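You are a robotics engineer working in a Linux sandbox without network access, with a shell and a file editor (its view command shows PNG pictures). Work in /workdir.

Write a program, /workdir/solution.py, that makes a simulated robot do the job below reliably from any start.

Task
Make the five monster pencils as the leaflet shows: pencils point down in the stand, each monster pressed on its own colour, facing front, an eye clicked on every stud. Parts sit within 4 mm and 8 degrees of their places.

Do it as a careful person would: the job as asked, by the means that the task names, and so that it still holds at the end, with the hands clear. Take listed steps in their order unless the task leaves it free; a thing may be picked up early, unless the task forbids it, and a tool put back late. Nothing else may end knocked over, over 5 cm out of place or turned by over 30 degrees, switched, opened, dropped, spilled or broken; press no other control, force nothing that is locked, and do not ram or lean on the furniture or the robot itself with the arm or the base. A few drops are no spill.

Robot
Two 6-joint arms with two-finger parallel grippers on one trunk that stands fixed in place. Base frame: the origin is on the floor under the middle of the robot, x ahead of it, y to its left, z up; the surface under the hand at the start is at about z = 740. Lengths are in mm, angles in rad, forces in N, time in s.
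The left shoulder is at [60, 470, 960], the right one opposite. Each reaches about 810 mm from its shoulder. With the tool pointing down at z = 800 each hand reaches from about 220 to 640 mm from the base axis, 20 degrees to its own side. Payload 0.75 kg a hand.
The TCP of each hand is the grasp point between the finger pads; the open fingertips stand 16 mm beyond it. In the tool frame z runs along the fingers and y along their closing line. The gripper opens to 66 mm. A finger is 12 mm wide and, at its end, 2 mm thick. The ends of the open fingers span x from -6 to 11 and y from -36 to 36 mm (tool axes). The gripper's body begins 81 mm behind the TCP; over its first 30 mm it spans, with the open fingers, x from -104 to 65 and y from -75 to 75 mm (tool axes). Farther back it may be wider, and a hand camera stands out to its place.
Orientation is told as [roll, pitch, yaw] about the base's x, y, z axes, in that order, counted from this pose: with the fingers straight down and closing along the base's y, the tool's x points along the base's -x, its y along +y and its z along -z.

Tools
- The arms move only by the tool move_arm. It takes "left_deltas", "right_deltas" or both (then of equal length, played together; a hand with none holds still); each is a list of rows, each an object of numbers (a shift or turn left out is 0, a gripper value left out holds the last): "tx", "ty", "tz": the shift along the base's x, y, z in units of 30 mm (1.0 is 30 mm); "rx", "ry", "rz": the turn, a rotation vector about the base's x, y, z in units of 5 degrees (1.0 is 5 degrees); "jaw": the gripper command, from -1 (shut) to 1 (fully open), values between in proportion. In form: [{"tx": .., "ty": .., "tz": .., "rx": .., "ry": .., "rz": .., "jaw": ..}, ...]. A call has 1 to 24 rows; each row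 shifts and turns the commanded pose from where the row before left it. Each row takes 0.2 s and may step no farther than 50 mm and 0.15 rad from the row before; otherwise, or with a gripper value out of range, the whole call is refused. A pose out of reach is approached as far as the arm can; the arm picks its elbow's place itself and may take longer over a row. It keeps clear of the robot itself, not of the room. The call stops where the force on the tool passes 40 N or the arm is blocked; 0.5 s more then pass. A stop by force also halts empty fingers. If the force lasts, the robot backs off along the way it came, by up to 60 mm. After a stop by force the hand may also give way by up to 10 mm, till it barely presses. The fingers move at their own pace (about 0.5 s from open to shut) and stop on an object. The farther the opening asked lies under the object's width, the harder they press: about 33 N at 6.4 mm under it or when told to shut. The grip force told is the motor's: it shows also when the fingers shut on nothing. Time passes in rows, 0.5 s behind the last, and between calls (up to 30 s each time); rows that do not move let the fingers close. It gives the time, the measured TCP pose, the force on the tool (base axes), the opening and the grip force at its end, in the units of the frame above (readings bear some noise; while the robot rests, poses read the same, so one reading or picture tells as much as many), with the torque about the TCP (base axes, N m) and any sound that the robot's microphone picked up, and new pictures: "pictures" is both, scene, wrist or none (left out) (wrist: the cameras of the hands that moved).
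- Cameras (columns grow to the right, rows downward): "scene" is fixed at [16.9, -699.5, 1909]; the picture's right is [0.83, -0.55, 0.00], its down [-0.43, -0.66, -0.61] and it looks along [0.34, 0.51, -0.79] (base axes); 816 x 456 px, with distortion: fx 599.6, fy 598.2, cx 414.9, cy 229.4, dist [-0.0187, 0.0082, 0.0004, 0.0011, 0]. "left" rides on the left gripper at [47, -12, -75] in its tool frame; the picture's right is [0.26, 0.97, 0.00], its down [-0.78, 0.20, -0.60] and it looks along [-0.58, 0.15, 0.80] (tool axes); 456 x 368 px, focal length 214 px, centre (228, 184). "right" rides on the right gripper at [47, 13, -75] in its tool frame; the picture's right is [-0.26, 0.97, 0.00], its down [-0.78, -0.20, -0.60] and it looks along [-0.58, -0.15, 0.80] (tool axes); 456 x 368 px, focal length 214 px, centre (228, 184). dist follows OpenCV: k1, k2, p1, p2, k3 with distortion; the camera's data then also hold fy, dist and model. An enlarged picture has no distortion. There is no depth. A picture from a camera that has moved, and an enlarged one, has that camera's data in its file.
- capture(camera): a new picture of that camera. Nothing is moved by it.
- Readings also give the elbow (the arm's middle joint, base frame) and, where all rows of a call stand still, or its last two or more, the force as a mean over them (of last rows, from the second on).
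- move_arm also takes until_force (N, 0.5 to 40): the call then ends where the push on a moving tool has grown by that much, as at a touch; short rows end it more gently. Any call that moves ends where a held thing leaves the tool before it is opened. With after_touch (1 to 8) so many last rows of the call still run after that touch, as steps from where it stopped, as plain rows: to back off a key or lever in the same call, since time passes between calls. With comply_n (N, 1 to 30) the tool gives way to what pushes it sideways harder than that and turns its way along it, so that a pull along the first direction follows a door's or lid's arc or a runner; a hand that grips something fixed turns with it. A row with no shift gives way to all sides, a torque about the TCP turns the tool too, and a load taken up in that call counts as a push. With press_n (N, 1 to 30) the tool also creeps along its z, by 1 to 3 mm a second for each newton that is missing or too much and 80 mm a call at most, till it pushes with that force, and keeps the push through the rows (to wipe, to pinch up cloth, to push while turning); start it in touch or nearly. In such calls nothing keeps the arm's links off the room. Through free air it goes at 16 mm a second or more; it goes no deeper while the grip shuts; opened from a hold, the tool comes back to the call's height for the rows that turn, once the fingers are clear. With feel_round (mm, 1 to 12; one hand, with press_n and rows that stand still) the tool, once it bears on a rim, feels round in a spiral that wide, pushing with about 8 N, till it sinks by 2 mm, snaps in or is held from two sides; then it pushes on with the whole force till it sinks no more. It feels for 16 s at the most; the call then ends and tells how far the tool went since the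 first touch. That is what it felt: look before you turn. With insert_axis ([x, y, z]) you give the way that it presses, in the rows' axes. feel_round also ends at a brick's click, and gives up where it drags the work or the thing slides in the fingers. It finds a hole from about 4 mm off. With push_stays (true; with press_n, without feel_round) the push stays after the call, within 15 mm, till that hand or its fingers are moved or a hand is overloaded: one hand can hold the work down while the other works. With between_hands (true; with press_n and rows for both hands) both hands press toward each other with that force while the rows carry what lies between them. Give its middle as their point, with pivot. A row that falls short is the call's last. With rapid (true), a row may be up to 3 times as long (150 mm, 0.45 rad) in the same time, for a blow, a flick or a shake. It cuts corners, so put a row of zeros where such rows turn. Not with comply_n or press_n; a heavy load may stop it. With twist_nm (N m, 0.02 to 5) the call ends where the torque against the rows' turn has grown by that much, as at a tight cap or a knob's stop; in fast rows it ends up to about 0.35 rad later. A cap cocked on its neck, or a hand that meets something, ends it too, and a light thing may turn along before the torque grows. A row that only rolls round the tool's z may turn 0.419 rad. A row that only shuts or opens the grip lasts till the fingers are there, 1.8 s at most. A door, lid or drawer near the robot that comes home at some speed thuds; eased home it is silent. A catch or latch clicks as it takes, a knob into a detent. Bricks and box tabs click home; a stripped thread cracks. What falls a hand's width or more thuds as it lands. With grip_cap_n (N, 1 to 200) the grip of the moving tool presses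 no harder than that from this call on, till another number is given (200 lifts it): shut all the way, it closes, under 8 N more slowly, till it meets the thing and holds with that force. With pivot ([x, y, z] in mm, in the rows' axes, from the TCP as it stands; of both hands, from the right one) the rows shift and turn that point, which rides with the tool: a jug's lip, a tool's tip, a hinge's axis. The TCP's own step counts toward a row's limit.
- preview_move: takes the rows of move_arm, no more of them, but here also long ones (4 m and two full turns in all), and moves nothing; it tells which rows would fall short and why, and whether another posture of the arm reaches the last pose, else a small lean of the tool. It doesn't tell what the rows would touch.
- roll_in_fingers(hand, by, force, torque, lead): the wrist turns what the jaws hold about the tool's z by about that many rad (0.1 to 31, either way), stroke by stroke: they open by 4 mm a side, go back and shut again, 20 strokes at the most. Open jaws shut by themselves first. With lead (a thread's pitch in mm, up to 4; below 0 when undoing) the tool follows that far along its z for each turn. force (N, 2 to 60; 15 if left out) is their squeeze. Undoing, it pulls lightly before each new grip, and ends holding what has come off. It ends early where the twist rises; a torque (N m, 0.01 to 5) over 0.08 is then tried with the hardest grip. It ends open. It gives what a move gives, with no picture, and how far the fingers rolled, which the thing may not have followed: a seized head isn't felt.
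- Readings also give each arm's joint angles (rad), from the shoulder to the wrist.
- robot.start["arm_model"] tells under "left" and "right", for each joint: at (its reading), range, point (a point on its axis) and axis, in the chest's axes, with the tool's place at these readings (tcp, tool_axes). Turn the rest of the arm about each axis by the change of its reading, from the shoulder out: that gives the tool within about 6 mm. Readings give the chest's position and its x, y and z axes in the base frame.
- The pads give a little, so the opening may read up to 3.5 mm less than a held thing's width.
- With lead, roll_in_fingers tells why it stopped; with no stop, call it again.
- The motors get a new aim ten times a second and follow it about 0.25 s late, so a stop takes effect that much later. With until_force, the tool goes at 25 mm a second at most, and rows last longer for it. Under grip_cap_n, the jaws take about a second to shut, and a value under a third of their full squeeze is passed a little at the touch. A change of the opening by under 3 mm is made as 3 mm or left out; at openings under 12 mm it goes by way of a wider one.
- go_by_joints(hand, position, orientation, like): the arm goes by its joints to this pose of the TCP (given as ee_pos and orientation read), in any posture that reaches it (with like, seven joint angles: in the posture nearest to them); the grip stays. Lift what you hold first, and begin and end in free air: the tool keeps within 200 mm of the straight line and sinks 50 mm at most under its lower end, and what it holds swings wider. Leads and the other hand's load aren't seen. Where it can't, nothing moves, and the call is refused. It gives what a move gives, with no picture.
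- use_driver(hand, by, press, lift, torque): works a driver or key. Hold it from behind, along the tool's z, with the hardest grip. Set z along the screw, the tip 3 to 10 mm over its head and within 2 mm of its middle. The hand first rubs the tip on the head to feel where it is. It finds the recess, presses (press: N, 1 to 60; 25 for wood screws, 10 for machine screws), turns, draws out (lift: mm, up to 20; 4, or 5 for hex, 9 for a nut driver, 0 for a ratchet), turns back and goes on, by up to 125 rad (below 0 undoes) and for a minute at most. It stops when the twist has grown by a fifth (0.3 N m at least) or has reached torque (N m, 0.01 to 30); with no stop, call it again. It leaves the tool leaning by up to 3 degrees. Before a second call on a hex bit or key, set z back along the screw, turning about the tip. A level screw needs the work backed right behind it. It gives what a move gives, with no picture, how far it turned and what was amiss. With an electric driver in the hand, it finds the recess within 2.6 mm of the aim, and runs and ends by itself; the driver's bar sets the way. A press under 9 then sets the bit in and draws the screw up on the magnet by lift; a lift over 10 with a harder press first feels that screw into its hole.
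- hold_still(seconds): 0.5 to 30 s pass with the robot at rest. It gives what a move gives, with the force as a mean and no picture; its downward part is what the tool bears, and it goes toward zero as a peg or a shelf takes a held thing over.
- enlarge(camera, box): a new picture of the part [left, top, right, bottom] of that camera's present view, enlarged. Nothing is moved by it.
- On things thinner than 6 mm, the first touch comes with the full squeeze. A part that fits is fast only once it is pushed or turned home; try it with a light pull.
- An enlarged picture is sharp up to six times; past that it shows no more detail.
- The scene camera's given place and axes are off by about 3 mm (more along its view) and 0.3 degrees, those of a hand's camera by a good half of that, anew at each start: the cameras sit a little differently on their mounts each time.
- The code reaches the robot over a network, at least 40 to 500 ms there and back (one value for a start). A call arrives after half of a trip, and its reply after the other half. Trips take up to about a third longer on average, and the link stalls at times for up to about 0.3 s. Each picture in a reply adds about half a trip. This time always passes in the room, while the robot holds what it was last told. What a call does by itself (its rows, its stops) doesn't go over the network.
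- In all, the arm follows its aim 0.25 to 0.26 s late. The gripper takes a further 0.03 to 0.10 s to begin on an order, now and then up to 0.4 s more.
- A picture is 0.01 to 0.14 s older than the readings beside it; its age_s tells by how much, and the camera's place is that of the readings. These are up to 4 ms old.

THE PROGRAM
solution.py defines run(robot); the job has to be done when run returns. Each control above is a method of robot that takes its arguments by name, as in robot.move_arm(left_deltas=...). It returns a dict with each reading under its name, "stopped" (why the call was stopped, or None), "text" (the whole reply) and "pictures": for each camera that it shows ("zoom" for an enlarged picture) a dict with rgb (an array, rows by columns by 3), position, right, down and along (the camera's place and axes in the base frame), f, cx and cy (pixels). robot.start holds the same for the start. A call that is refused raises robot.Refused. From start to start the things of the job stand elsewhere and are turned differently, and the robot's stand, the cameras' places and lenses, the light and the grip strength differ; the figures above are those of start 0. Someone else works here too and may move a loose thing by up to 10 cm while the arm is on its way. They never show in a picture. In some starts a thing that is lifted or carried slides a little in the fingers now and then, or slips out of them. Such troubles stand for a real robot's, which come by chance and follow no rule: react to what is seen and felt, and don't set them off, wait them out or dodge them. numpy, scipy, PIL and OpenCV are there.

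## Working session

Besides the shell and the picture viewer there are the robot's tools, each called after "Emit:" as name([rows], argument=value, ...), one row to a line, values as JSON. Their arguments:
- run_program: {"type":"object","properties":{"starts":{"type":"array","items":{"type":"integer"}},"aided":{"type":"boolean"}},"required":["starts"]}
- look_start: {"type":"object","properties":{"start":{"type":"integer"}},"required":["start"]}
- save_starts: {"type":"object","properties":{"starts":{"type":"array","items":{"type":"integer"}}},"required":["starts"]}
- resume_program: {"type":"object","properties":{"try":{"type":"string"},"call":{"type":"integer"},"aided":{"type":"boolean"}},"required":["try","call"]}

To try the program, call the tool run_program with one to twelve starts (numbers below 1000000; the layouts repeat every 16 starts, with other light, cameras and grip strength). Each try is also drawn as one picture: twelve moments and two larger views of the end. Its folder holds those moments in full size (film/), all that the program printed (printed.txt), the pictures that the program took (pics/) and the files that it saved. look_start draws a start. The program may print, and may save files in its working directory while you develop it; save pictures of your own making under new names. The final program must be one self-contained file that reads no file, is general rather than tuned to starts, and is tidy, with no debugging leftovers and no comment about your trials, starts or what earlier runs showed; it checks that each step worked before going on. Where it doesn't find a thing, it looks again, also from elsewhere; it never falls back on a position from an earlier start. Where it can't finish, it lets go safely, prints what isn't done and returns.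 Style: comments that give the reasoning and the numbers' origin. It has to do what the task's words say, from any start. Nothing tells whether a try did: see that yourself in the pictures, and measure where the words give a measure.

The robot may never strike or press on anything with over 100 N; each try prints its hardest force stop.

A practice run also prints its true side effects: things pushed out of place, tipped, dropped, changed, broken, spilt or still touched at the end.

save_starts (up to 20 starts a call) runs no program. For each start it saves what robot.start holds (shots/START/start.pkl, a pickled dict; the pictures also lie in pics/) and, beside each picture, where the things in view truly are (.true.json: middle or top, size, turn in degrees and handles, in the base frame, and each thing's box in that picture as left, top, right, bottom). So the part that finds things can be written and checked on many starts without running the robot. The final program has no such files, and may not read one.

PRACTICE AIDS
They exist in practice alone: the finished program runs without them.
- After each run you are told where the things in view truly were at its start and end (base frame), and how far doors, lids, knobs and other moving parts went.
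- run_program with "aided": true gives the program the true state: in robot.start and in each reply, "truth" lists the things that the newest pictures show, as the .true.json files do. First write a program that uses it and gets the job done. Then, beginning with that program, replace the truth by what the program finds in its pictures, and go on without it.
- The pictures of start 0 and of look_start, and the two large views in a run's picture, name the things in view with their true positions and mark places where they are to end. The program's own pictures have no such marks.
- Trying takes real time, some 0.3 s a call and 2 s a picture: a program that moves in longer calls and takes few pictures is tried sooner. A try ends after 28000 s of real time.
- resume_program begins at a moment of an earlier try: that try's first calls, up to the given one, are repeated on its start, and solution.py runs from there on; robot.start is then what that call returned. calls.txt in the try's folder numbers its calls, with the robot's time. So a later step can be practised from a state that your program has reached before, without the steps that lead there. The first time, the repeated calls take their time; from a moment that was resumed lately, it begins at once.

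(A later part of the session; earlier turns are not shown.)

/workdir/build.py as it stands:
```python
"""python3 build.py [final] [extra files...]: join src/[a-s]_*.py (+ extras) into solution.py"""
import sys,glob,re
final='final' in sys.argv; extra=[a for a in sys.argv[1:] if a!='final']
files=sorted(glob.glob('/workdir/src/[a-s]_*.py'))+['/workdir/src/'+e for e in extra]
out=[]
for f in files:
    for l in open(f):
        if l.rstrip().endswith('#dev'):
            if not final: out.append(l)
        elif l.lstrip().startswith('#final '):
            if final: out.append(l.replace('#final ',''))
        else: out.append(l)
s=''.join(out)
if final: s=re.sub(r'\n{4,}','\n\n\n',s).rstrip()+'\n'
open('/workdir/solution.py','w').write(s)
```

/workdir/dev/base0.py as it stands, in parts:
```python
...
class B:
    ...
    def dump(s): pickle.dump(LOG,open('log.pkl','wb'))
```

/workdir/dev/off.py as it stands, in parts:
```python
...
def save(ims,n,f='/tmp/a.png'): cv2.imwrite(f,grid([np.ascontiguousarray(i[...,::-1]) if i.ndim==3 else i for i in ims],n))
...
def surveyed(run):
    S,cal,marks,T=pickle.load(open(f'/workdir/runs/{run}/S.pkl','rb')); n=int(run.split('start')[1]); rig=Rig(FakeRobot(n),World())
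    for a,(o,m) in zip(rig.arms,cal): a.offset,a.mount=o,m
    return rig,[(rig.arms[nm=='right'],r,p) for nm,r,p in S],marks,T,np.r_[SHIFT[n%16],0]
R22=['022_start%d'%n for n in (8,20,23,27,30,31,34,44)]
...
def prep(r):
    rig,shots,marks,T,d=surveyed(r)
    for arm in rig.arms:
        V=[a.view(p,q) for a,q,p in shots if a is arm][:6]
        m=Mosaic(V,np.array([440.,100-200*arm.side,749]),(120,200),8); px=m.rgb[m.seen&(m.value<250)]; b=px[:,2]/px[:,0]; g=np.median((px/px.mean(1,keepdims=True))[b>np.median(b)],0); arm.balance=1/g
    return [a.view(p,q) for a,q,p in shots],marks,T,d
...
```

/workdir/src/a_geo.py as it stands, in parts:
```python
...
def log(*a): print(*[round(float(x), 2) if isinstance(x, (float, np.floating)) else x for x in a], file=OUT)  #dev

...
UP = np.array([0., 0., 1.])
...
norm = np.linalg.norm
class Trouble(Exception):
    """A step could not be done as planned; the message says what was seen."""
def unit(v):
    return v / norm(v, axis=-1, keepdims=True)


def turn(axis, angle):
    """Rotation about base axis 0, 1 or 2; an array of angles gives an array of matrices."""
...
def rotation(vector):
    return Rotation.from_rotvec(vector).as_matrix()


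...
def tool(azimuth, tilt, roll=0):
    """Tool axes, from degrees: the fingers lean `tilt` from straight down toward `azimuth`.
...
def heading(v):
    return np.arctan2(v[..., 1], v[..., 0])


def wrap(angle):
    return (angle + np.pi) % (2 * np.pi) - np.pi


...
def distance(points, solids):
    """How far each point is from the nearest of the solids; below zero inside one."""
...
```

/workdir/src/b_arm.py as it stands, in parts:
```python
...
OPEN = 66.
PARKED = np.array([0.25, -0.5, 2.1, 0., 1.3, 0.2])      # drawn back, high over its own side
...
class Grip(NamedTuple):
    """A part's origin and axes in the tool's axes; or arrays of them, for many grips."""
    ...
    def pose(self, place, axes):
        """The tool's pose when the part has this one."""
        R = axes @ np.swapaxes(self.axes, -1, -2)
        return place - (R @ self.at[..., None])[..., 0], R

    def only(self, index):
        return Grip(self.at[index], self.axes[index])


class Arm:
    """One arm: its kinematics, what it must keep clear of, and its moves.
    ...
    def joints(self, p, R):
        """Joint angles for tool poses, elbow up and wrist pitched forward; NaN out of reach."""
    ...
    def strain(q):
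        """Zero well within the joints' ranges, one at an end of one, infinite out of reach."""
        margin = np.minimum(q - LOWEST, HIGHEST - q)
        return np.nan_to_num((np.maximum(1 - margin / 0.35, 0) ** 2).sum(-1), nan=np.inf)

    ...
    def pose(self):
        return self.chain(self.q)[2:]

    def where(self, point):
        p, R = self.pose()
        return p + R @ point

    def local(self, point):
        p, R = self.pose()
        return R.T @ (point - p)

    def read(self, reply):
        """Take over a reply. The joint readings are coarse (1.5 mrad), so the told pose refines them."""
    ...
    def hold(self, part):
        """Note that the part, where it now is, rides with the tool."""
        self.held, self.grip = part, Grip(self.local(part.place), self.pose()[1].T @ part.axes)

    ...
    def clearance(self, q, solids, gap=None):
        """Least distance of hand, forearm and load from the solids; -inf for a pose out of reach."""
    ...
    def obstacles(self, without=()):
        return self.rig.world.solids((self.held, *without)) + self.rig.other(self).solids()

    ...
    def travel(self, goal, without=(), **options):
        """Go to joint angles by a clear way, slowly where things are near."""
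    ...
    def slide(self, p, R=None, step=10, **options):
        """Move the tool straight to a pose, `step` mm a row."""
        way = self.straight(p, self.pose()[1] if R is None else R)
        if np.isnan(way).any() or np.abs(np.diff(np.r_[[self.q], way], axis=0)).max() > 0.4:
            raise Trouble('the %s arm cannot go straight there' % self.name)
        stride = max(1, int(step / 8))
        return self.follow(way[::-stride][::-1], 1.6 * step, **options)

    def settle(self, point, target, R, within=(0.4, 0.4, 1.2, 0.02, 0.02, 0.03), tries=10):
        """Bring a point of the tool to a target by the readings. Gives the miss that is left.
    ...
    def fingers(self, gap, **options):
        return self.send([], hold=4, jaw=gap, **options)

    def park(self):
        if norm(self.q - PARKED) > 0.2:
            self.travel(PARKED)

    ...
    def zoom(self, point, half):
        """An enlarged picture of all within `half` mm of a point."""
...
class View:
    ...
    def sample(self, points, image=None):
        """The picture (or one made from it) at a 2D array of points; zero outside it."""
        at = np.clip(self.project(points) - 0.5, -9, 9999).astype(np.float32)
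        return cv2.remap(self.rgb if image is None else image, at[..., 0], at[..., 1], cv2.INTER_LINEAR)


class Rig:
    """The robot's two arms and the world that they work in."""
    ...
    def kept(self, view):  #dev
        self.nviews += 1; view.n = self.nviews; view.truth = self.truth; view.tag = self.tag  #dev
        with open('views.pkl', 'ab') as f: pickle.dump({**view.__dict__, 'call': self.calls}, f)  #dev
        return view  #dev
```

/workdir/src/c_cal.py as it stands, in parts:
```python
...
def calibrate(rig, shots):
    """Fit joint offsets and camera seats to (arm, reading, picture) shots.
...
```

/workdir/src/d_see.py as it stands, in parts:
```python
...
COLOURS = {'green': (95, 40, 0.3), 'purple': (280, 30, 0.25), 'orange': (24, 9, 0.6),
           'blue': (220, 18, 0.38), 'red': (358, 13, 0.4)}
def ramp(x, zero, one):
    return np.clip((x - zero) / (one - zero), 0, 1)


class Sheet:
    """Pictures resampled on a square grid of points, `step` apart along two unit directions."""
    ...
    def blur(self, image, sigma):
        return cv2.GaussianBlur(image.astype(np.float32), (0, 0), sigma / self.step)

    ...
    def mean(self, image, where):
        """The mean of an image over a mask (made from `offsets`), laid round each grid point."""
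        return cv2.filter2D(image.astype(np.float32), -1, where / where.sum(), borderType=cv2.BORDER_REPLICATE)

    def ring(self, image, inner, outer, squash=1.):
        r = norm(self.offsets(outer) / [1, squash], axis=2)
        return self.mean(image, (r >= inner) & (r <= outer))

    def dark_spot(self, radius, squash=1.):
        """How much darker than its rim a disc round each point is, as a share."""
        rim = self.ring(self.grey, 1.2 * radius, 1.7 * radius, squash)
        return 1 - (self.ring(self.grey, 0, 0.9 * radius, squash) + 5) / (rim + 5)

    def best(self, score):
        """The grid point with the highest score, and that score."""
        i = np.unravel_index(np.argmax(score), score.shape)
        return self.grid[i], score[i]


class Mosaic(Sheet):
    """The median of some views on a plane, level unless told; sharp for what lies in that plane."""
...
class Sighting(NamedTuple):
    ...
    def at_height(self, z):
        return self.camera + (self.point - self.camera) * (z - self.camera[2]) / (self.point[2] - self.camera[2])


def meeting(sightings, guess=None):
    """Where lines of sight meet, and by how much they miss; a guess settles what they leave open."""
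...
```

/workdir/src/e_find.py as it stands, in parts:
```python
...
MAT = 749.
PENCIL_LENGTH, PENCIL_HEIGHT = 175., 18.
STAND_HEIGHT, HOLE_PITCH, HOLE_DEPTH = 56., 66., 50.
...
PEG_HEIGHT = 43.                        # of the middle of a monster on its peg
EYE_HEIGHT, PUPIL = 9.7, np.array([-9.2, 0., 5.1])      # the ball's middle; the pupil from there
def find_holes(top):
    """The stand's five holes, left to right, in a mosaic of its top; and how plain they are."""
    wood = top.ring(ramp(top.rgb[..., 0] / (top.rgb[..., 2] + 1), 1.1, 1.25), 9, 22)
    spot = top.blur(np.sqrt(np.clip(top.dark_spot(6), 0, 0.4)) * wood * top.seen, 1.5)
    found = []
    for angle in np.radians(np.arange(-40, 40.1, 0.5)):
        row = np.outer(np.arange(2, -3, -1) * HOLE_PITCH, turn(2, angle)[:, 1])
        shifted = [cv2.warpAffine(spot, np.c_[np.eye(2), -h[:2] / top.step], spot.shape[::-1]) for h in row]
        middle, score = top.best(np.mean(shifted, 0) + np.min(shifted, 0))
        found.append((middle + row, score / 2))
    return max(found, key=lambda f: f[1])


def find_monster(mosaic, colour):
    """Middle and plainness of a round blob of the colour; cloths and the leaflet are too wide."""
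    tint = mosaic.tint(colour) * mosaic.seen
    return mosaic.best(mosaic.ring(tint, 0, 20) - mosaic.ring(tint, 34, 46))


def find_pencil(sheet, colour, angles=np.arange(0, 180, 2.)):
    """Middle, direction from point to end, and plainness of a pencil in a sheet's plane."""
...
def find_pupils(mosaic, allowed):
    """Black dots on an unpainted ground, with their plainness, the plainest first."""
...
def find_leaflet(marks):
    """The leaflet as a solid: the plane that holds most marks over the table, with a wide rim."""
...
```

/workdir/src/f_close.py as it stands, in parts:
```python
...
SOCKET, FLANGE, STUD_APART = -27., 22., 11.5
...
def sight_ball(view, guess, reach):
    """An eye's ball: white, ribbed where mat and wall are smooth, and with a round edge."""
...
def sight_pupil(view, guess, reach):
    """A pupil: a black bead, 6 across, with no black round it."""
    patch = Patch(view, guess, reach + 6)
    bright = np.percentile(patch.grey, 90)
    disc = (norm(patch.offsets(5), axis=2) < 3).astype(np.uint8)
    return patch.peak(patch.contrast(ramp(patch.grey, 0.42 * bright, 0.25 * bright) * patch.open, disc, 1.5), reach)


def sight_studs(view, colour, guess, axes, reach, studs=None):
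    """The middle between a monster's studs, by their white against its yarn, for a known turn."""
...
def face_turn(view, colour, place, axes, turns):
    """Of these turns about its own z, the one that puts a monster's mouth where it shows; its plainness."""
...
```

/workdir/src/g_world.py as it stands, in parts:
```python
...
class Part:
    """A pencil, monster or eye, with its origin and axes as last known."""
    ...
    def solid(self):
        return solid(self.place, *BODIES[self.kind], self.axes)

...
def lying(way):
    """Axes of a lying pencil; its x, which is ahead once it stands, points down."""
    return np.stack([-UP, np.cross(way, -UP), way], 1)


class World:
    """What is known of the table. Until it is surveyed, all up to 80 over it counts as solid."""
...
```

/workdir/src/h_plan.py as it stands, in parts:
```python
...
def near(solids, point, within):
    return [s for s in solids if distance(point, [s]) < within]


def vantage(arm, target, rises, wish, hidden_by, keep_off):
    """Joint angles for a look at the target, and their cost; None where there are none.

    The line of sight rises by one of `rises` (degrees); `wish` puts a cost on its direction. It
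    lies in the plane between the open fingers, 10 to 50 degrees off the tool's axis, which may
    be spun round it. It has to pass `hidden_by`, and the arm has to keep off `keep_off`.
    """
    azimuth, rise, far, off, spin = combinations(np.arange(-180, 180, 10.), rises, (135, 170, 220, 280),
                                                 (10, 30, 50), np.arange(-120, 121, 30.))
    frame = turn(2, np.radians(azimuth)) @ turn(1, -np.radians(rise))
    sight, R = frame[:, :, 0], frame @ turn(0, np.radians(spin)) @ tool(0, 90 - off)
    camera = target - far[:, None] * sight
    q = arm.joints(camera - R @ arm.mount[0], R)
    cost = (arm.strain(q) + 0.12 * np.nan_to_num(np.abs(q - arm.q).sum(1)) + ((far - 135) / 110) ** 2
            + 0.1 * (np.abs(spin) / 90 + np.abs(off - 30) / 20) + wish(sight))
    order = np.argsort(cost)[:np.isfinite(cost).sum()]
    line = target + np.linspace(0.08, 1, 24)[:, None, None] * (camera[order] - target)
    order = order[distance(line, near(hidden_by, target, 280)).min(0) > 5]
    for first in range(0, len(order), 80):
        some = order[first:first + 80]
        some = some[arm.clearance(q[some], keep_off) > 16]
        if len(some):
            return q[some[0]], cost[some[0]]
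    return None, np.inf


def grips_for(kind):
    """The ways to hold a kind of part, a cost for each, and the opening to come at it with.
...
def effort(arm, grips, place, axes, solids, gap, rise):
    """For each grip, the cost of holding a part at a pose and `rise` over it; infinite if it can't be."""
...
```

View /tmp/a.png

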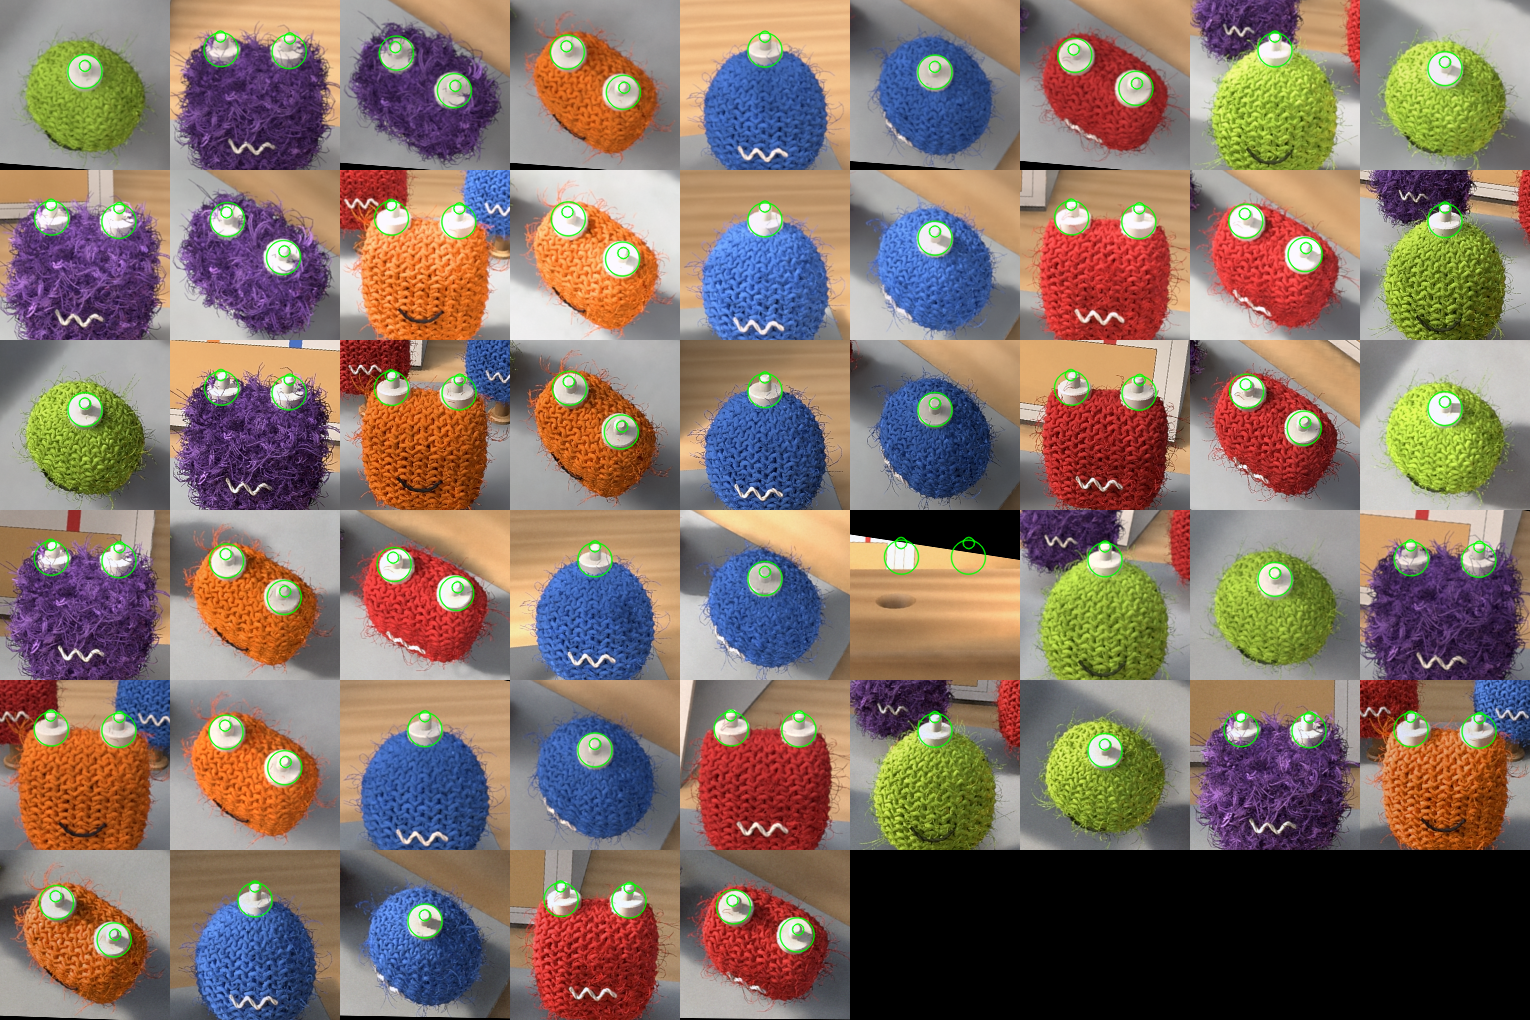

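```bash
cd /workdir; cat > src/i_survey.py <<'E'
# ---------------------------------------------------------------- the survey

# Poses of the right hand (x, y, z, azimuth, tilt, roll); the left's are their mirror image, 100
# farther left, as the mat is. The first set looks down on the whole table. The second looks out
# from widely different postures, which the calibration needs.
OVERHEAD = [(290, -290, 980, 0, -18, 0), (300, -170, 1000, 0, -12, 0), (290, -50, 980, 0, -18, 0),
            (330, -390, 990, -10, -12, 0), (420, -330, 970, -15, 0, 0), (420, -90, 980, 10, 0, 0),
            (470, -230, 960, 45, -5, 0)]
OUTWARD = [(370, -170, 930, 20, -10, 0), (330, -300, 1050, 35, 30, 0), (500, -300, 940, 55, 45, 0),
           (500, -80, 1000, 5, 45, 0), (420, 30, 920, -10, 55, 0), (370, -170, 910, 10, 65, 0),
           (450, -150, 1000, 20, 45, 70), (470, -170, 990, 20, 45, -70), (520, 70, 960, 35, 50, 0)]
TABLE = np.array([470., 65., 0.]), (250, 535)       # middle and half sizes of what the arms reach


def sweep(arm, poses):
    """Pictures from those of the poses that are free, as (arm, reading, picture)."""
    arm.rig.other(arm).park()
    shots = []
    for x, y, z, azimuth, tilt, roll in poses:
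        q = arm.joints(np.array([x, y * arm.side + 50 * (1 - arm.side), z]), tool(azimuth * arm.side, tilt, roll * arm.side))
        if arm.clearance(q, arm.obstacles())[0] > 25:
            arm.travel(q, hold=1)
            picture = arm.picture()
            shots.append((arm, arm.reading, picture))
    return shots


def white_balance(arm, views):
    """The gains that make the mat grey. Under the hand it is the bluer half; wood is the other."""
    mat = Mosaic(views, np.array([440., 100 - 200 * arm.side, MAT]), (120, 200), 8)
    pixels = mat.rgb[mat.seen & (mat.value < 250)] + 1
    blue = pixels[:, 2] / pixels[:, 0]
    return 1 / np.median((pixels / pixels.mean(1, keepdims=True))[blue > np.median(blue)], 0)


def over_table(world, views, height, step):
    return Mosaic(views, TABLE[0] + (world.level + height) * UP, TABLE[1], step)


def locate_stand(world, views):
    holes, score = find_holes(over_table(world, views, STAND_HEIGHT, 2))
    log('  stand', holes[2], score)  #dev
    if score < 0.2:
        raise Trouble('the stand is not to be seen')
    world.holes = holes


def first_survey(rig):
    """Calibrate, then find the stand, the fixtures and all parts."""
    world, shots, overhead = rig.world, [], []
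    for arm in rig.arms:
        overhead += sweep(arm, OVERHEAD)
        shots += sweep(arm, OUTWARD)
    marks, enough = calibrate(rig, overhead + shots)
    for arm in rig.arms:
        arm.balance = white_balance(arm, [arm.view(picture, reading) for a, reading, picture in overhead if a is arm])
    views = [arm.view(picture, reading) for arm, reading, picture in overhead]
    pickle.dump([v.__dict__ for v in views], open('over.pkl', 'wb'))  #dev
    locate_stand(world, views)
    # The calibration leaves all heights off by a few mm alike; the stand's grain tells by how much.
    rises = np.arange(-7, 7.1, 0.5)
    agreement = [Mosaic(views, world.holes[2] + rise * UP, (30, 160), 1, world.front().T[:2]).agreement() for rise in rises]
    world.level += rises[np.argmax(agreement)]
    locate_stand(world, views)
    world.fixtures.append(find_leaflet(marks))
    rack, pegs = over_table(world, views, PENCIL_HEIGHT, 2), over_table(world, views, PEG_HEIGHT + 5, 3)
    for colour in COLOURS:
        place, way, score = find_pencil(rack, colour)
        world.pencils[colour] = pencil = Part('pencil', colour, place, lying(way))
        world.fixtures += [solid(place + along * way - 11 * UP, (8, 22, 7), 0, pencil.axes) for along in (-42, 48)]
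        place, score = find_monster(pegs, colour)
        world.monsters[colour] = Part('monster', colour, place - 5 * UP, np.eye(3))
        world.fixtures.append(solid(place - 35 * UP, (0, 0, 12), 8))
    mat = over_table(world, views, EYE_HEIGHT + PUPIL[2], 1)
    allowed = distance(mat.grid, world.solids()[2:]) > 6
    world.eyes = [Part('eye', 'white', place - PUPIL, np.eye(3)) for place, score in find_pupils(mat, allowed) if score > 0.25]
    log('level', world.level, [(str(p), p.place.round().tolist()) for p in world.parts()])  #dev


E
cat > src/j_look.py <<'E'
# ---------------------------------------------------------------- looking closely

def toward(azimuth, weight=1.):
    """A wish that the line of sight heads this way; 40 degrees off costs `weight`."""
    return lambda sight: weight * (wrap(heading(sight) - azimuth) / 0.7) ** 2


def athwart(*others):
    """A wish that it heads across these lines: 50 degrees or more from each, and 25 at least."""
    def wish(sight):
        apart = np.min([np.abs(np.sin(heading(sight) - heading(other))) for other in others], 0)
        return np.where(apart > 0.42, 3 * ramp(apart, 0.77, 0.42) ** 2, np.inf)
    return wish


def face(rig, target, rises, wish, parts=(), keep_off=()):
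    """Bring a free hand's camera to face the target, which lies in these parts. Gives the arm."""
    choices = []
    for arm in rig.arms:
        other = rig.other(arm)
        if not arm.held:
            busy = other.solids(None if other.held else PARKED) + list(keep_off)
            choices.append((arm, *vantage(arm, target, rises, wish, rig.world.solids(parts) + busy, rig.world.solids() + busy)))
    arm, q, cost = min(choices, key=lambda choice: choice[2])
    log('  face', arm.name, target, cost)  #dev
    if q is None:
        raise Trouble('no hand can get a look at %s' % target.round())
    other = rig.other(arm)
    if not other.held:
        other.park()
    arm.travel(q, hold=2, jaw=OPEN)
    return arm


def inspect_pencil(view, pencil, reach):
    """Bring a lying pencil's pose up to date from a view from above."""
    sheet = Mosaic([view], pencil.place, (115 + reach, 30 + reach), 1, (pencil.axes[:, 2], -pencil.axes[:, 1]))
    place, way, score = find_pencil(sheet, pencil.colour, np.arange(-12, 13, 2.))
    log('   lying pencil', place - pencil.place, np.degrees(heading(way)), score)  #dev
    if score < 0.12:
        raise Trouble('the %s is not where it was' % pencil)
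    pencil.place, pencil.axes = place, lying(way)


def inspect_monster(rig, monster):
    """Find an upright monster's pose from two sides: its place by its studs, its turn by its mouth."""
    top = monster.place + FLANGE * UP
    above = face(rig, top, (-70, -62, -54), lambda sight: 3 + 3 * sight[:, 2], [monster]).zoom(top, 45)
    first = sight_studs(above, monster.colour, top, monster.axes, 18)
    top = first.at_height(top[2])
    front = face(rig, monster.place, (-36, -28, -20), toward(heading(monster.axes[:, 0])), [monster]).zoom(top - 15 * UP, 45)
    second = sight_studs(front, monster.colour, top, monster.axes, 6)
    top, miss = meeting([first, second])
    angle, plain = face_turn(front, monster.colour, top - FLANGE * UP, np.eye(3), np.radians(np.arange(-180, 180, 3)))
    log('   monster', top - FLANGE * UP, np.degrees(angle), 'scores', first.score, second.score, plain, 'miss', miss)  #dev
    if min(first.score, second.score) < 0.25 or miss > 2 or plain < 0.03:
        raise Trouble('the %s is not as it was' % monster)
    monster.place, monster.axes = top - FLANGE * UP, turn(2, angle)


def inspect_eye(rig, eye):
    """Find an upright eye's pose by its ball and its pupil, from above."""
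    above = face(rig, eye.place, (-75, -67, -59), lambda sight: 3 + 3 * sight[:, 2], [eye]).zoom(eye.place, 36)
    pupil = sight_pupil(above, eye.place + eye.axes @ PUPIL, 8)
    ball = sight_ball(above, pupil.at_height(eye.place[2] + PUPIL[2]) - PUPIL[2] * UP, 13)
    place = ball.at_height(eye.place[2])
    back = place - pupil.at_height(eye.place[2] + PUPIL[2])
    log('   eye', place, np.degrees(heading(back)), 'scores', ball.score, pupil.score, norm(back[:2]))  #dev
    if ball.score < 0.35 or pupil.score < 0.25:
        raise Trouble('the eye is not where it was')
    eye.place, eye.axes = place, turn(2, heading(back))


E
cat > src/k_job.py <<'E'
# ---------------------------------------------------------------- taking and putting down

WIDTHS = {'pencil': (3, 10), 'monster': (24, 52), 'eye': (13, 23)}      # the opening on each, least and most
LIFT = 50.


def choose(rig, part, goals):
    """The arm, grip and goal pose that carry a part there with the least effort; and that effort."""
    grips, cost, gap = grips_for(part.kind)
    solids, choices = rig.world.solids([part]), []
    for arm in rig.arms:
        taking = cost + effort(arm, grips, part.place, part.axes, solids, gap, LIFT)
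        for place, axes, extra in goals:
            total = taking + extra + effort(arm, grips, place, axes, solids, min(gap, WIDTHS[part.kind][1] + 4), 25)
            choices.append((arm, grips.only(total.argmin()), (place, axes), total.min()))
    return min(choices, key=lambda choice: choice[3])


def check_hold(arm):
    if not WIDTHS[arm.held.kind][0] < arm.gap < WIDTHS[arm.held.kind][1]:
        part, arm.held = arm.held, None
        raise Trouble('the %s is not in the %s hand' % (part, arm.name))


def take(arm, part, grip):
    """Come at a part from above, look once more, grip it and lift it."""
    p, R = grip.pose(part.place, part.axes)
    arm.rig.other(arm).park()
    arm.travel(arm.joints(p + LIFT * UP, R), hold=2, jaw=OPEN)
    if part.kind == 'pencil':
        inspect_pencil(arm.rig.kept(arm.view(arm.picture())), part, 0)
    else:
        arm.zoom(part.place, 50)
    p, R = grip.pose(part.place, part.axes)
    arm.slide(p + 25 * UP, R, jaw=grips_for(part.kind)[2], hold=1)
    arm.settle(grip.at, part.place + 25 * UP, R, (1, 1, 4, 0.03, 0.03, 0.03), 3)
    arm.slide(p + 2 * UP, R, step=6, hold=1)
    arm.settle(grip.at, part.place, R, (0.6, 0.6, 1, 0.03, 0.03, 0.03), 5)
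    arm.fingers(0)
    log('   gripped', part, arm.gap, arm.local(part.place) - grip.at)  #dev
    arm.held, arm.grip = part, Grip(arm.local(part.place) * [1, 0, 1], arm.pose()[1].T @ part.axes)
    check_hold(arm)
    p, R = arm.pose()
    arm.slide(p + LIFT * UP, R, step=6, hold=1)
    check_hold(arm)


def let_go(arm, gap, away):
    """Open to this gap and draw the hand away."""
    part, arm.held = arm.held, None
    arm.fingers(gap)
    arm.slide(arm.pose()[0] + away, step=8)


# ---------------------------------------------------------------- the three steps

def stand_pencil(rig, colour):
    world, pencil = rig.world, rig.world.pencils[colour]
    home = world.hole(colour) + (PENCIL_LENGTH / 2 - HOLE_DEPTH) * UP
    goals = [(home + 62 * UP, turn(2, a), 0) for a in np.radians(np.arange(-70, 71, 10))]
    grips = grips_for('pencil')[0]
    arm, grip, (over, axes), cost = choose(rig, pencil, goals)
    log('pencil', colour, arm.name, np.degrees(heading(axes[:, 0])), cost)  #dev
    take(arm, pencil, grip)
    arm.travel(arm.joints(*arm.grip.pose(over + 10 * UP, axes)), hold=1)
    check_hold(arm)
    # The pads fix the pencil to the plane between them; where it lies in that plane is seen from the side.
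    below = arm.solids(arm.joints(*arm.grip.pose(home, axes)))
    observer = face(rig, world.hole(colour) + 45 * UP, (-35, -25), athwart(arm.pose()[1][:, 2]), [pencil], below)
    view = rig.kept(observer.view(observer.picture()))
    sheet = Mosaic([view], pencil.place, (120, 50), 1, (pencil.axes[:, 2], pencil.axes[:, 0]))
    place, way, score = find_pencil(sheet, colour, np.arange(-24, 25, 2.))
    log('   in hand', pencil.axes.T @ (place - pencil.place), np.degrees(pencil.axes.T @ way), score)  #dev
    pencil.place, pencil.axes = place, rotation(np.cross(pencil.axes[:, 2], way)) @ pencil.axes
    arm.hold(pencil)
    top = Mosaic([view], world.hole(colour), 22, 0.5)
    hole, score = top.best(top.blur(top.dark_spot(6), 0.7) * (norm(top.at, axis=2) < 10))
    log('   hole', hole - world.hole(colour), score)  #dev
    point = arm.grip.at - PENCIL_LENGTH / 2 * arm.grip.axes[:, 2]
    R = axes @ arm.grip.axes.T
    arm.slide(hole + 8 * UP - R @ point, R, step=6, hold=1)
    arm.settle(point, hole + 6 * UP, R, (0.8, 0.8, 3, 0.02, 0.02, 0.1), 5)
    arm.slide(hole - 42 * UP - R @ point, R, step=5, hold=1)
    arm.settle(point, hole - 47 * UP, R, (1, 1, 2, 0.02, 0.02, 0.1), 3)
    log('   down', arm.where(point) - hole, arm.force)  #dev
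    let_go(arm, 30, -45 * arm.pose()[1][:, 2])
    pencil.place, pencil.axes, pencil.placed = hole + (PENCIL_LENGTH / 2 - HOLE_DEPTH) * UP, np.eye(3), True


E
cat > src/s_dev.py <<'E'
def checkpoint(rig, name):  #dev
    robot, rig.robot = rig.robot, None  #dev
    import io  #dev
    class P(pickle.Pickler):  #dev
        def persistent_id(s, o): return o.__name__ if isinstance(o, type) and o in (Rig, Arm, World, Part, Grip) else None  #dev
    def flat(o):  #dev
        return dict(o.__dict__)  #dev
    parts = rig.world.parts(); W = flat(rig.world)  #dev
    for k in ('pencils', 'monsters', 'eyes'): W.pop(k)  #dev
    A = [{**flat(a), 'rig': None, 'held': parts.index(a.held) if a.held else None, 'grip': a.grip and tuple(a.grip)} for a in rig.arms]  #dev
    pickle.dump((rig.calls, W, [flat(p) for p in parts], A, getattr(rig, 'memo', {})), open('ck_%s.pkl' % name, 'wb')); rig.robot = robot  #dev
    log('CHECKPOINT', name, rig.calls)  #dev
def restore(robot, blob):  #dev
    import base64  #dev
    calls, W, P, A, memo = pickle.loads(base64.b64decode(blob)); w = World(); w.__dict__.update(W); parts = []  #dev
    for d in P:  #dev
        p = Part.__new__(Part); p.__dict__.update(d); parts.append(p)  #dev
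        if p.kind == 'eye': w.eyes.append(p)  #dev
        else: getattr(w, p.kind + 's')[p.colour] = p  #dev
    rig = Rig.__new__(Rig); rig.robot, rig.world, rig.calls, rig.truth, rig.nviews, rig.tag, rig.memo = robot, w, calls, robot.start.get('truth'), 0, '', memo  #dev
    rig.arms = tuple(Arm.__new__(Arm) for a in A)  #dev
    for a, d in zip(rig.arms, A): a.__dict__.update(d); a.rig = rig; a.held = None if d['held'] is None else parts[d['held']]; a.grip = d['grip'] and Grip(*d['grip'])  #dev
    return rig  #dev
def true(rig, kind, p):  #dev
    T = [t for t in rig.truth or [] if t['name'].endswith(kind)]  #dev
    if not T: return None  #dev
    t = min(T, key=lambda t: norm(np.array(t['centre']) - p)); return t['centre'], t['yaw'] + 90, t['tilt']  #dev
E
python3 - <<'E'
s=open('/workdir/build.py').read()
s=s.replace("extra=[a for a in sys.argv[1:] if a!='final']","extra=[a for a in sys.argv[1:] if a.endswith('.py')]; ck=[a for a in sys.argv[1:] if ':' in a]")
s=s.replace("if final: s=re","""for c in ck:
    import base64,pickle
    r,n=c.split(':'); b=open(f'/workdir/runs/{r}/ck_{n}.pkl','rb').read(); s+='\\nBLOB=%r\\n'%base64.b64encode(b); print('resume',r,'call',pickle.loads(b)[0])
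if final: s=re""")
open('/workdir/build.py','w').write(s)
E
cat > src/t_1.py <<'E'
def run(robot):
    rig = Rig(robot, World()); first_survey(rig); checkpoint(rig, 'survey')
    for colour in ('green', 'purple', 'orange', 'blue', 'red'):
        rig.tag = colour; stand_pencil(rig, colour)
    checkpoint(rig, 'pencils')
    for m in rig.world.monsters.values():
        rig.tag = m.colour; inspect_monster(rig, m)
    for e in rig.world.eyes:
        rig.tag = 'eye'; inspect_eye(rig, e); log(true(rig, 'eye', e.place))
    checkpoint(rig, 'seen')
E
python3 build.py t_1.py; cat > /tmp/t.py <<'E'
exec(open('/workdir/dev/off.py').read())
# offline check of the survey part with stored shots
r=R22[3]; rig,shots,marks,T,d=surveyed(r)
it=iter([shots[:6],shots[6:14],shots[14:20],shots[20:]])
sweep=lambda a,p: next(it); calibrate=lambda rig,s:(marks,True)
os.chdir('/tmp'); t=time.time(); first_survey(rig); print(time.time()-t,d); checkpoint(rig,'x')
w=rig.world
for c in COLOURS:
    t=time.time(); p=w.pencils[c]; home = w.hole(c) + (PENCIL_LENGTH / 2 - HOLE_DEPTH) * UP
    a,g,(o,A),cost=choose(rig,p,[(home + 62 * UP, turn(2, a), 0) for a in np.radians(np.arange(-70, 71, 10))]); print(c,a.name,g.at,np.degrees(heading(A[:,0])),cost,time.time()-t)
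    t=time.time(); print(vantage(rig.arms[1],w.hole(c)+45*UP,(-35,-25),athwart(A[:,0]),w.solids(),w.solids()+a.solids(a.joints(*g.pose(o,A)))),time.time()-t)
E
python3 /tmp/t.py
```

```text
10.710455656051636 [  0 100   0]
green left [11.9  0.  11.4] 59.99999999999999 0.5731281994239378 0.0354619026184082
(None, inf) 0.027236461639404297
purple left [11.9  0.  11.4] 40.0 0.8198068672707246 0.03205275535583496
(array([0.6, 1.1, 0.7, 1. , 0.9, 0.8]), np.float64(2.0621606532514227)) 0.03581404685974121
orange left [11.9  0.  11.4] 29.999999999999996 0.6182639972366024 0.03126239776611328
(array([0.5, 0.9, 1. , 1.2, 0.9, 0.6]), np.float64(1.2431023633930216)) 0.04933595657348633
blue left [11.9  0.  11.4] 10.0 0.6756091249611762 0.03419375419616699
(array([0.5, 0.9, 1.1, 1.2, 0.9, 0.4]), np.float64(0.8013496493013347)) 0.09826779365539551
red left [11.9  0.  11.4] -10.0 0.7793136121861486 0.046922922134399414
(array([ 0.5,  0.8,  1. ,  0.6,  1.1, -1.3]), np.float64(0.6133187374216404)) 0.1306285858154297
, [438.0, -26.0, 760.0]), ('white eye', [384.0, -43.0, 760.0]), ('white eye', [441.0, -196.0, 760.0])]
CHECKPOINT x 0
```

```bash
cd /workdir; python3 - <<'E'
s=open('src/h_plan.py').read()
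s=s.replace("(135, 170, 220, 280)","(135, 170, 220, 290, 380)").replace("+ ((far - 135) / 110) ** 2","+ (far - 135) / 90").replace("near(hidden_by, target, 280)","near(hidden_by, target, 380)").replace("np.linspace(0.08, 1, 24)","np.linspace(0.06, 1, 30)")
open('src/h_plan.py','w').write(s)
s=open('src/k_job.py').read()
s=s.replace("""min(gap, WIDTHS[part.kind][1] + 4), 25)""","""min(gap, WIDTHS[part.kind][1] + 4), rise)""").replace("def choose(rig, part, goals):","def choose(rig, part, goals, rise):")
s=s.replace("""    goals = [(home + 62 * UP, turn(2, a), 0) for a in np.radians(np.arange(-70, 71, 10))]
    grips = grips_for('pencil')[0]
    arm, grip, (over, axes), cost = choose(rig, pencil, goals)
""","""    goals = [(home, turn(2, a), abs(a)) for a in np.radians(np.arange(-40, 21, 10))]
    arm, grip, (_, axes), cost = choose(rig, pencil, goals, 72)
""").replace("arm.grip.pose(over + 10 * UP, axes)","arm.grip.pose(home + 72 * UP, axes)")
open('src/k_job.py','w').write(s)
E
python3 build.py t_1.py; cat > /tmp/t.py <<'E'
exec(open('/workdir/dev/off.py').read())
OUT=open('/dev/null','w')
os.chdir('/tmp')
for r in R22:
    rig,shots,marks,T,d=surveyed(r)
    it=iter([shots[:6],shots[6:14],shots[14:20],shots[20:]])
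    sweep=lambda a,p: next(it); calibrate=lambda rig,s:(marks,True)
    first_survey(rig); checkpoint(rig,r); w=rig.world; o=[]
    for c in COLOURS:
        p=w.pencils[c]; home = w.hole(c) + (PENCIL_LENGTH / 2 - HOLE_DEPTH) * UP
        a,g,(_,A),cost=choose(rig,p,[(home, turn(2, a), abs(a)) for a in np.radians(np.arange(-40, 21, 10))],72)
        v=vantage(rig.arms[1],w.hole(c)+45*UP,(-35,-25),athwart(A[:,0]),w.solids(),w.solids()+a.solids(a.joints(*g.pose(home,A))))
        o.append(f'{c[0]} {a.name[0]} t{90-np.degrees(np.arcsin(-g.axes[2,2])):.0f} az{np.degrees(heading(A[:,0])):.0f} {cost:.1f} v{v[1]:.1f}'); p.place,p.axes=home,np.eye(3)
    print(r,d,w.level,len(w.eyes),' | '.join(o))
E
python3 /tmp/t.py
```

```text
022_start8 [0 0 0] 748.5 8 g l t70 az0 1.0 v1.3 | p l t80 az0 2.3 v0.9 | o l t70 az0 0.9 v0.7 | b l t70 az-10 1.5 v0.7 | r l t80 az-30 2.6 v0.6
022_start20 [-100  150    0] 750.0 8 g l t70 az20 1.3 v1.9 | p l t60 az0 1.5 v1.2 | o l t80 az10 2.7 v0.7 | b l t70 az0 0.8 v0.7 | r l t70 az0 0.8 v0.7
022_start23 [-100    0    0] 748.0 8 g l t70 az0 0.9 v0.7 | p l t60 az0 1.5 v0.7 | o l t70 az0 0.7 v0.7 | b l t70 az0 0.9 v0.7 | r l t70 az-20 1.4 v0.6
022_start27 [  0 100   0] 750.5 8 g l t70 az10 1.1 v1.8 | p l t70 az0 1.7 v1.2 | o l t70 az0 0.9 v0.8 | b l t70 az0 0.8 v0.6 | r l t70 az-10 1.2 v0.7
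022_start30 [-50 100   0] 742.0 0 g l t70 az10 1.1 v1.5 | p l t70 az0 1.2 v1.0 | o l t70 az0 0.8 v0.6 | b l t70 az0 0.8 v0.6 | r l t70 az0 0.9 v0.6
022_start31 [-100  100    0] 748.0 7 g l t70 az20 1.1 v1.5 | p l t60 az0 1.6 v0.8 | o l t70 az0 0.8 v0.6 | b l t70 az0 0.8 v0.6 | r l t70 az0 0.8 v0.6
022_start34 [-50  50   0] 746.5 8 g l t70 az0 1.0 v0.9 | p l t70 az0 0.9 v0.7 | o l t70 az0 0.8 v0.6 | b l t70 az0 0.8 v0.7 | r l t70 az-20 1.3 v0.7
022_start44 [0 0 0] 750.5 8 g l t70 az0 1.1 v1.4 | p l t70 az0 2.6 v0.9 | o l t70 az0 0.9 v0.7 | b l t70 az-10 1.5 v0.7 | r l t80 az-30 2.6 v0.6
```

```bash
cd /workdir; cat > /tmp/t.py <<'E'
exec(open('/workdir/dev/off.py').read())
OUT=open('/dev/null','w')
for r in R22:
    V,marks,T,d=prep(r); V=V[:6]+V[14:20]; w=World(); locate_stand(w,V)
    rises=np.arange(-7,7.1,1.)
    a=np.array([Mosaic(V, w.holes[2] + x * UP, (30, 160), 1, w.front().T[:2]).agreement() for x in rises])
    b=np.array([Mosaic(V, np.array([507,309,767+x])+d, (90, 90), 1).agreement() for x in rises])
    c=np.array([Mosaic(V, np.array([405,-210,763.8+x])+d, (60, 110), 1).agreement() for x in rises])
    print(r,rises[a.argmax()],rises[b.argmax()],rises[c.argmax()],a.round().astype(int),b.round().astype(int))
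E
python3 /tmp/t.py
```

```text
022_start8 -1.0 0.0 0.0 [ 531  698  868 1023 1165 1271 1317 1300 1231 1158 1029  863  690  526  373] [ 8109  8864  9640 10821 12546 14590 16305 16992 16317 14410 11670  8675  5911  3701  2006]
022_start20 1.0 3.0 2.0 [ 892 1247 1602 1971 2268 2541 2710 2831 2894 2870 2794 2547 2189 1816 1442] [2251 2573 2803 2981 3261 3759 4553 5650 6868 7824 8186 7920 7108 5943 4603]
022_start23 -1.0 -1.0 -1.0 [ 698  841  988 1119 1215 1280 1301 1241 1087  893  706  541  396  279  182] [ 7995  8422  9186 10586 12556 14644 15949 15753 14105 11409  8393  5653  3568  2100  1064]
022_start27 2.0 3.0 2.0 [ 253  463  695  950 1201 1435 1669 1826 1914 1916 1806 1697 1565 1353 1076] [3231 3872 4527 5129 5711 6302 6937 7603 8248 8684 8794 8494 7822 6814 5654]
022_start30 -7.0 2.0 1.0 [237 235 232 229 226 222 218 214 210 206 203 201 200 200 200] [1919 2325 2774 3295 3890 4578 5280 5917 6339 6380 6060 5380 4489 3515 2611]
022_start31 -1.0 -2.0 0.0 [ 847 1031 1207 1351 1463 1540 1556 1505 1359 1141  894  658  457  303  178] [5547 5860 6475 7400 8399 9057 9052 8230 6860 5246 3710 2553 1733 1113  617]
022_start34 -2.0 -2.0 0.0 [ 629  731  853  949 1031 1044  998  880  750  628  495  399  310  245  180] [ 9404 10270 11761 13882 15963 17124 16762 15059 12452  9600  6934  4723  3012  1703   718]
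022_start44 1.0 2.0 1.0 [ 418  612  823 1011 1191 1367 1516 1667 1740 1705 1529 1285 1023  812  622] [ 4941  5804  6634  7412  8213  9026  9754 10373 10799 10871 10430  9432  8081  6648  5268]
```

```bash
cd /workdir; cat > /tmp/t.py <<'E'
exec(open('/workdir/dev/off.py').read())
ims=[]
for r in R22[4:6]:
    V,marks,T,d=prep(r); V=V[:6]+V[14:20]; w=World(); locate_stand(w,V)
    for h in (56,14):
        m=over_table(w,V,h,1.5); ims.append(top(m.rgb*m.seen[...,None]))
save(ims,2)
E
python3 /tmp/t.py
```

```text
  stand [244.   5. 805.] 0.31
  stand [430. 123. 805.] 0.6
```

View /tmp/a.png

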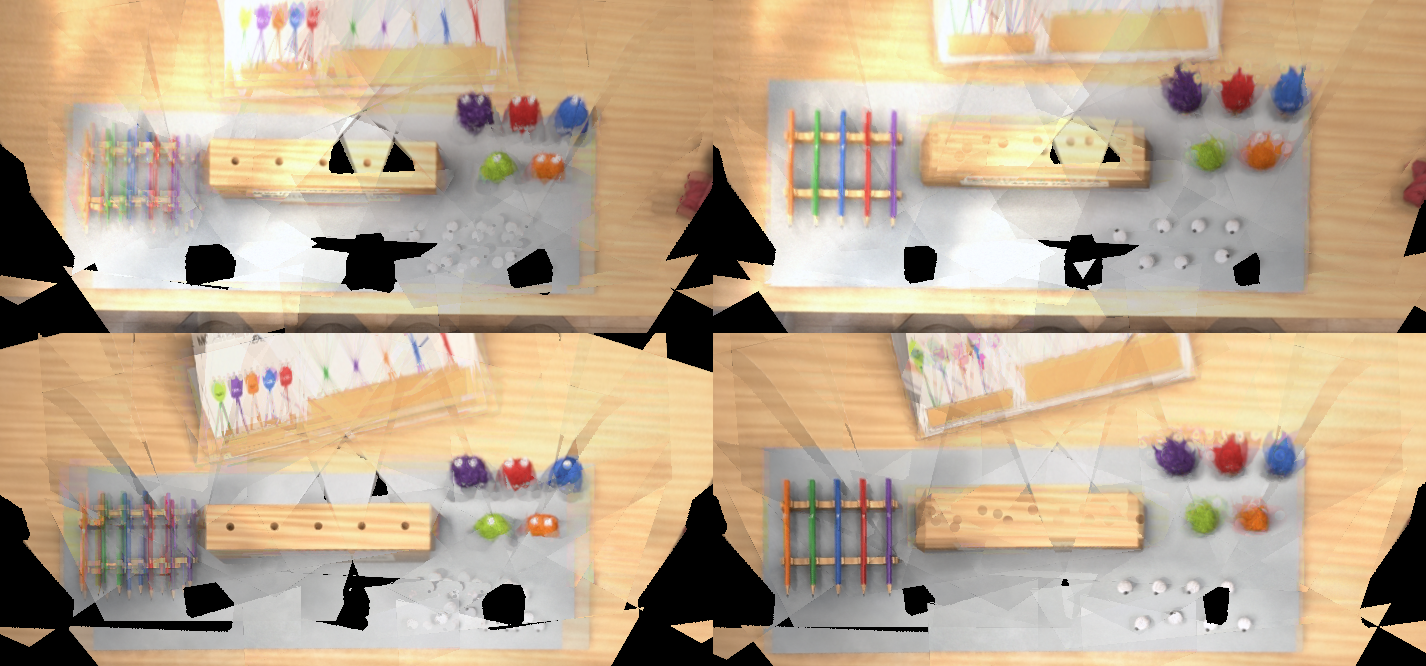

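```bash
cd /workdir; cat > /tmp/t.py <<'E'
exec(open('/workdir/dev/off.py').read())
rig,shots,marks,T,d=surveyed(R22[0]); pic=shots[0][2]
for a in rig.arms: a.offset=np.zeros(6); a.mount=a.told_mount; a.gap=66
S=[Sheet(np.array([455.,80,z]),np.eye(3)[:2],(200,480),10) for z in (763,805)]
def cover(c):
    x,y,z,az,t=c; out=0
    for arm in rig.arms:
        q=arm.joints(np.array([x,y*arm.side+50*(1-arm.side),z]),tool(az*arm.side,t))
        if not arm.strain(q)<.3: return None
        v=arm.view(pic,q); out=out+np.array([(v.sample(s.grid,cv2.erode(v.open,np.ones((13,13)),borderValue=0))>0)&(-unit(s.grid-v.place)[...,2]>.6) for s in S]).astype(int)
    return out
C=[(c,cover(c)) for c in itertools.product((290,350,410,470),range(-400,60,65),(980,),(-20,10,40),(-18,0))]; C=[c for c in C if c[1] is not None]; print(len(C))
def loss(n): return (np.array([30,10,3,1,.3,0])[np.minimum(n,5)]).mean()
best=None; rng=np.random.default_rng(0)
for rep in range(4):
    sel=list(rng.integers(len(C),size=7))
    for it in range(3):
        for k in range(7):
            rest=sum(C[i][1] for j,i in enumerate(sel) if j!=k); sel[k]=int(np.argmin([loss(rest+c[1]) for c in C]))
    n=sum(C[i][1] for i in sel); print(loss(n),np.bincount(n.ravel()),sorted(C[i][0] for i in sel))
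print(np.bincount(sum(cover(c[:5]) for c in OVERHEAD if cover(c[:5]) is not None).ravel()))
E
python3 /tmp/t.py
```

```text
138
0.4448579331154136 [   0   22  360 1465 2578 2058 1277  194] [(290, -75, 980, 40, -18), (350, -335, 980, 10, -18), (350, -75, 980, 10, -18), (410, -205, 980, 40, -18), (410, -140, 980, -20, -18), (410, -140, 980, 10, -18), (470, -270, 980, -20, -18)]
0.4368745285390998 [   0   22  249 1757 2503 2589  773   61] [(290, -140, 980, 40, -18), (350, -400, 980, 10, -18), (350, -270, 980, 10, -18), (350, -75, 980, 10, -18), (350, -10, 980, -20, -18), (410, -205, 980, -20, -18), (410, -205, 980, 40, -18)]
0.44691978878551675 [   0   33  358 1231 3066 1968 1106  192] [(290, -75, 980, 40, -18), (350, -335, 980, 10, -18), (350, -75, 980, 10, -18), (410, -270, 980, -20, -18), (410, -205, 980, 10, -18), (410, -205, 980, 40, -18), (410, -140, 980, -20, -18)]
0.4501634397787277 [   0   45  230 1579 2872 2419  697  108    4] [(290, -140, 980, 40, -18), (350, -400, 980, 40, -18), (350, -75, 980, 10, -18), (350, -10, 980, -20, -18), (410, -270, 980, -20, -18), (410, -205, 980, -20, -18), (410, -205, 980, 40, -18)]
[  79  418 1525 2313 2028 1268  323]
```

```bash
cd /workdir; python3 - <<'E'
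s=open('src/i_survey.py').read()
a=s.index('OVERHEAD = '); b=s.index('OUTWARD = ')
s=s[:a]+"""OVERHEAD = [(x, y, 980, azimuth, -18, 0) for x, y, azimuth in (
    (350, -400, 10), (350, -270, 10), (410, -205, -20), (350, -10, -20), (350, -75, 10), (290, -140, 40), (410, -205, 40))]
"""+s[b:]
s=s.replace("""        q = arm.joints(np.array([x, y * arm.side + 50 * (1 - arm.side), z]), tool(azimuth * arm.side, tilt, roll * arm.side))
        if arm.clearance(q, arm.obstacles())[0] > 25:
            arm.travel(q, hold=1)
""","""        places = [x, y * arm.side + 50 * (1 - arm.side), z] + np.outer([0, 30, 60, 90], UP)
        q = arm.joints(places, tool(azimuth * arm.side, tilt, roll * arm.side))
        q = q[arm.clearance(q, arm.obstacles()) > 25]
        if len(q):
            arm.travel(q[0], hold=1, jaw=OPEN)
""").replace('"""Pictures from those of the poses that are free, as (arm, reading, picture)."""','"""Pictures from the poses, or from higher where things are in the way, as (arm, reading, picture)."""')
a=s.index("    locate_stand(world, views)\n    # The calib"); b=s.index("    world.fixtures.append(find_leaflet")
s=s[:a]+"""    # The calibration leaves all heights off by a few mm alike: by as much as makes the pencils sharpest.
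    rack, rises = over_table(world, views, PENCIL_HEIGHT, 2), np.arange(-8, 8.1, 0.5)
    middle = np.median([find_pencil(rack, colour)[0] for colour in COLOURS], 0)
    world.level += rises[np.argmax([Mosaic(views, middle + (rise + 0.7) * UP, 90, 1).agreement() for rise in rises])]
    locate_stand(world, views)
"""+s[b:]
s=s.replace("""    views = [arm.view(picture, reading) for arm, reading, picture in overhead]
""","""    views = [arm.view(picture, reading) for arm, reading, picture in overhead + shots]
""")
open('src/i_survey.py','w').write(s)
s=open('src/e_find.py').read()
s=s.replace("""    wood = top.ring(ramp(top.rgb[..., 0] / (top.rgb[..., 2] + 1), 1.1, 1.25), 9, 22)
    spot = top.blur(np.sqrt(np.clip(top.dark_spot(6), 0, 0.4)) * wood * top.seen, 1.5)
""","""    wood = ramp(top.rgb[..., 0] / (top.rgb[..., 2] + 1), 1.1, 1.25)
    on_mat = ramp(top.ring(wood, 50, 65), 0.85, 0.65)        # unlike the table's own wood
    spot = top.blur(np.sqrt(np.clip(top.dark_spot(6), 0, 0.4)) * top.ring(wood, 9, 22) * on_mat * top.seen, 1.5)
""")
open('src/e_find.py','w').write(s)
E
python3 build.py t_1.py; cat > /tmp/t.py <<'E'
exec(open('/workdir/dev/off.py').read())
for r in R22:
    V,marks,T,d=prep(r); w=World(); locate_stand(w,V)
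E
python3 /tmp/t.py
```

```text
  stand [522.  23. 805.] 0.36
  stand [428. 173. 805.] 0.59
  stand [424.  23. 805.] 0.57
  stand [532. 119. 805.] 0.36
  stand [474. 115. 805.] 0.37
  stand [430. 123. 805.] 0.56
  stand [476.  65. 805.] 0.51
  stand [534.  29. 805.] 0.48
```

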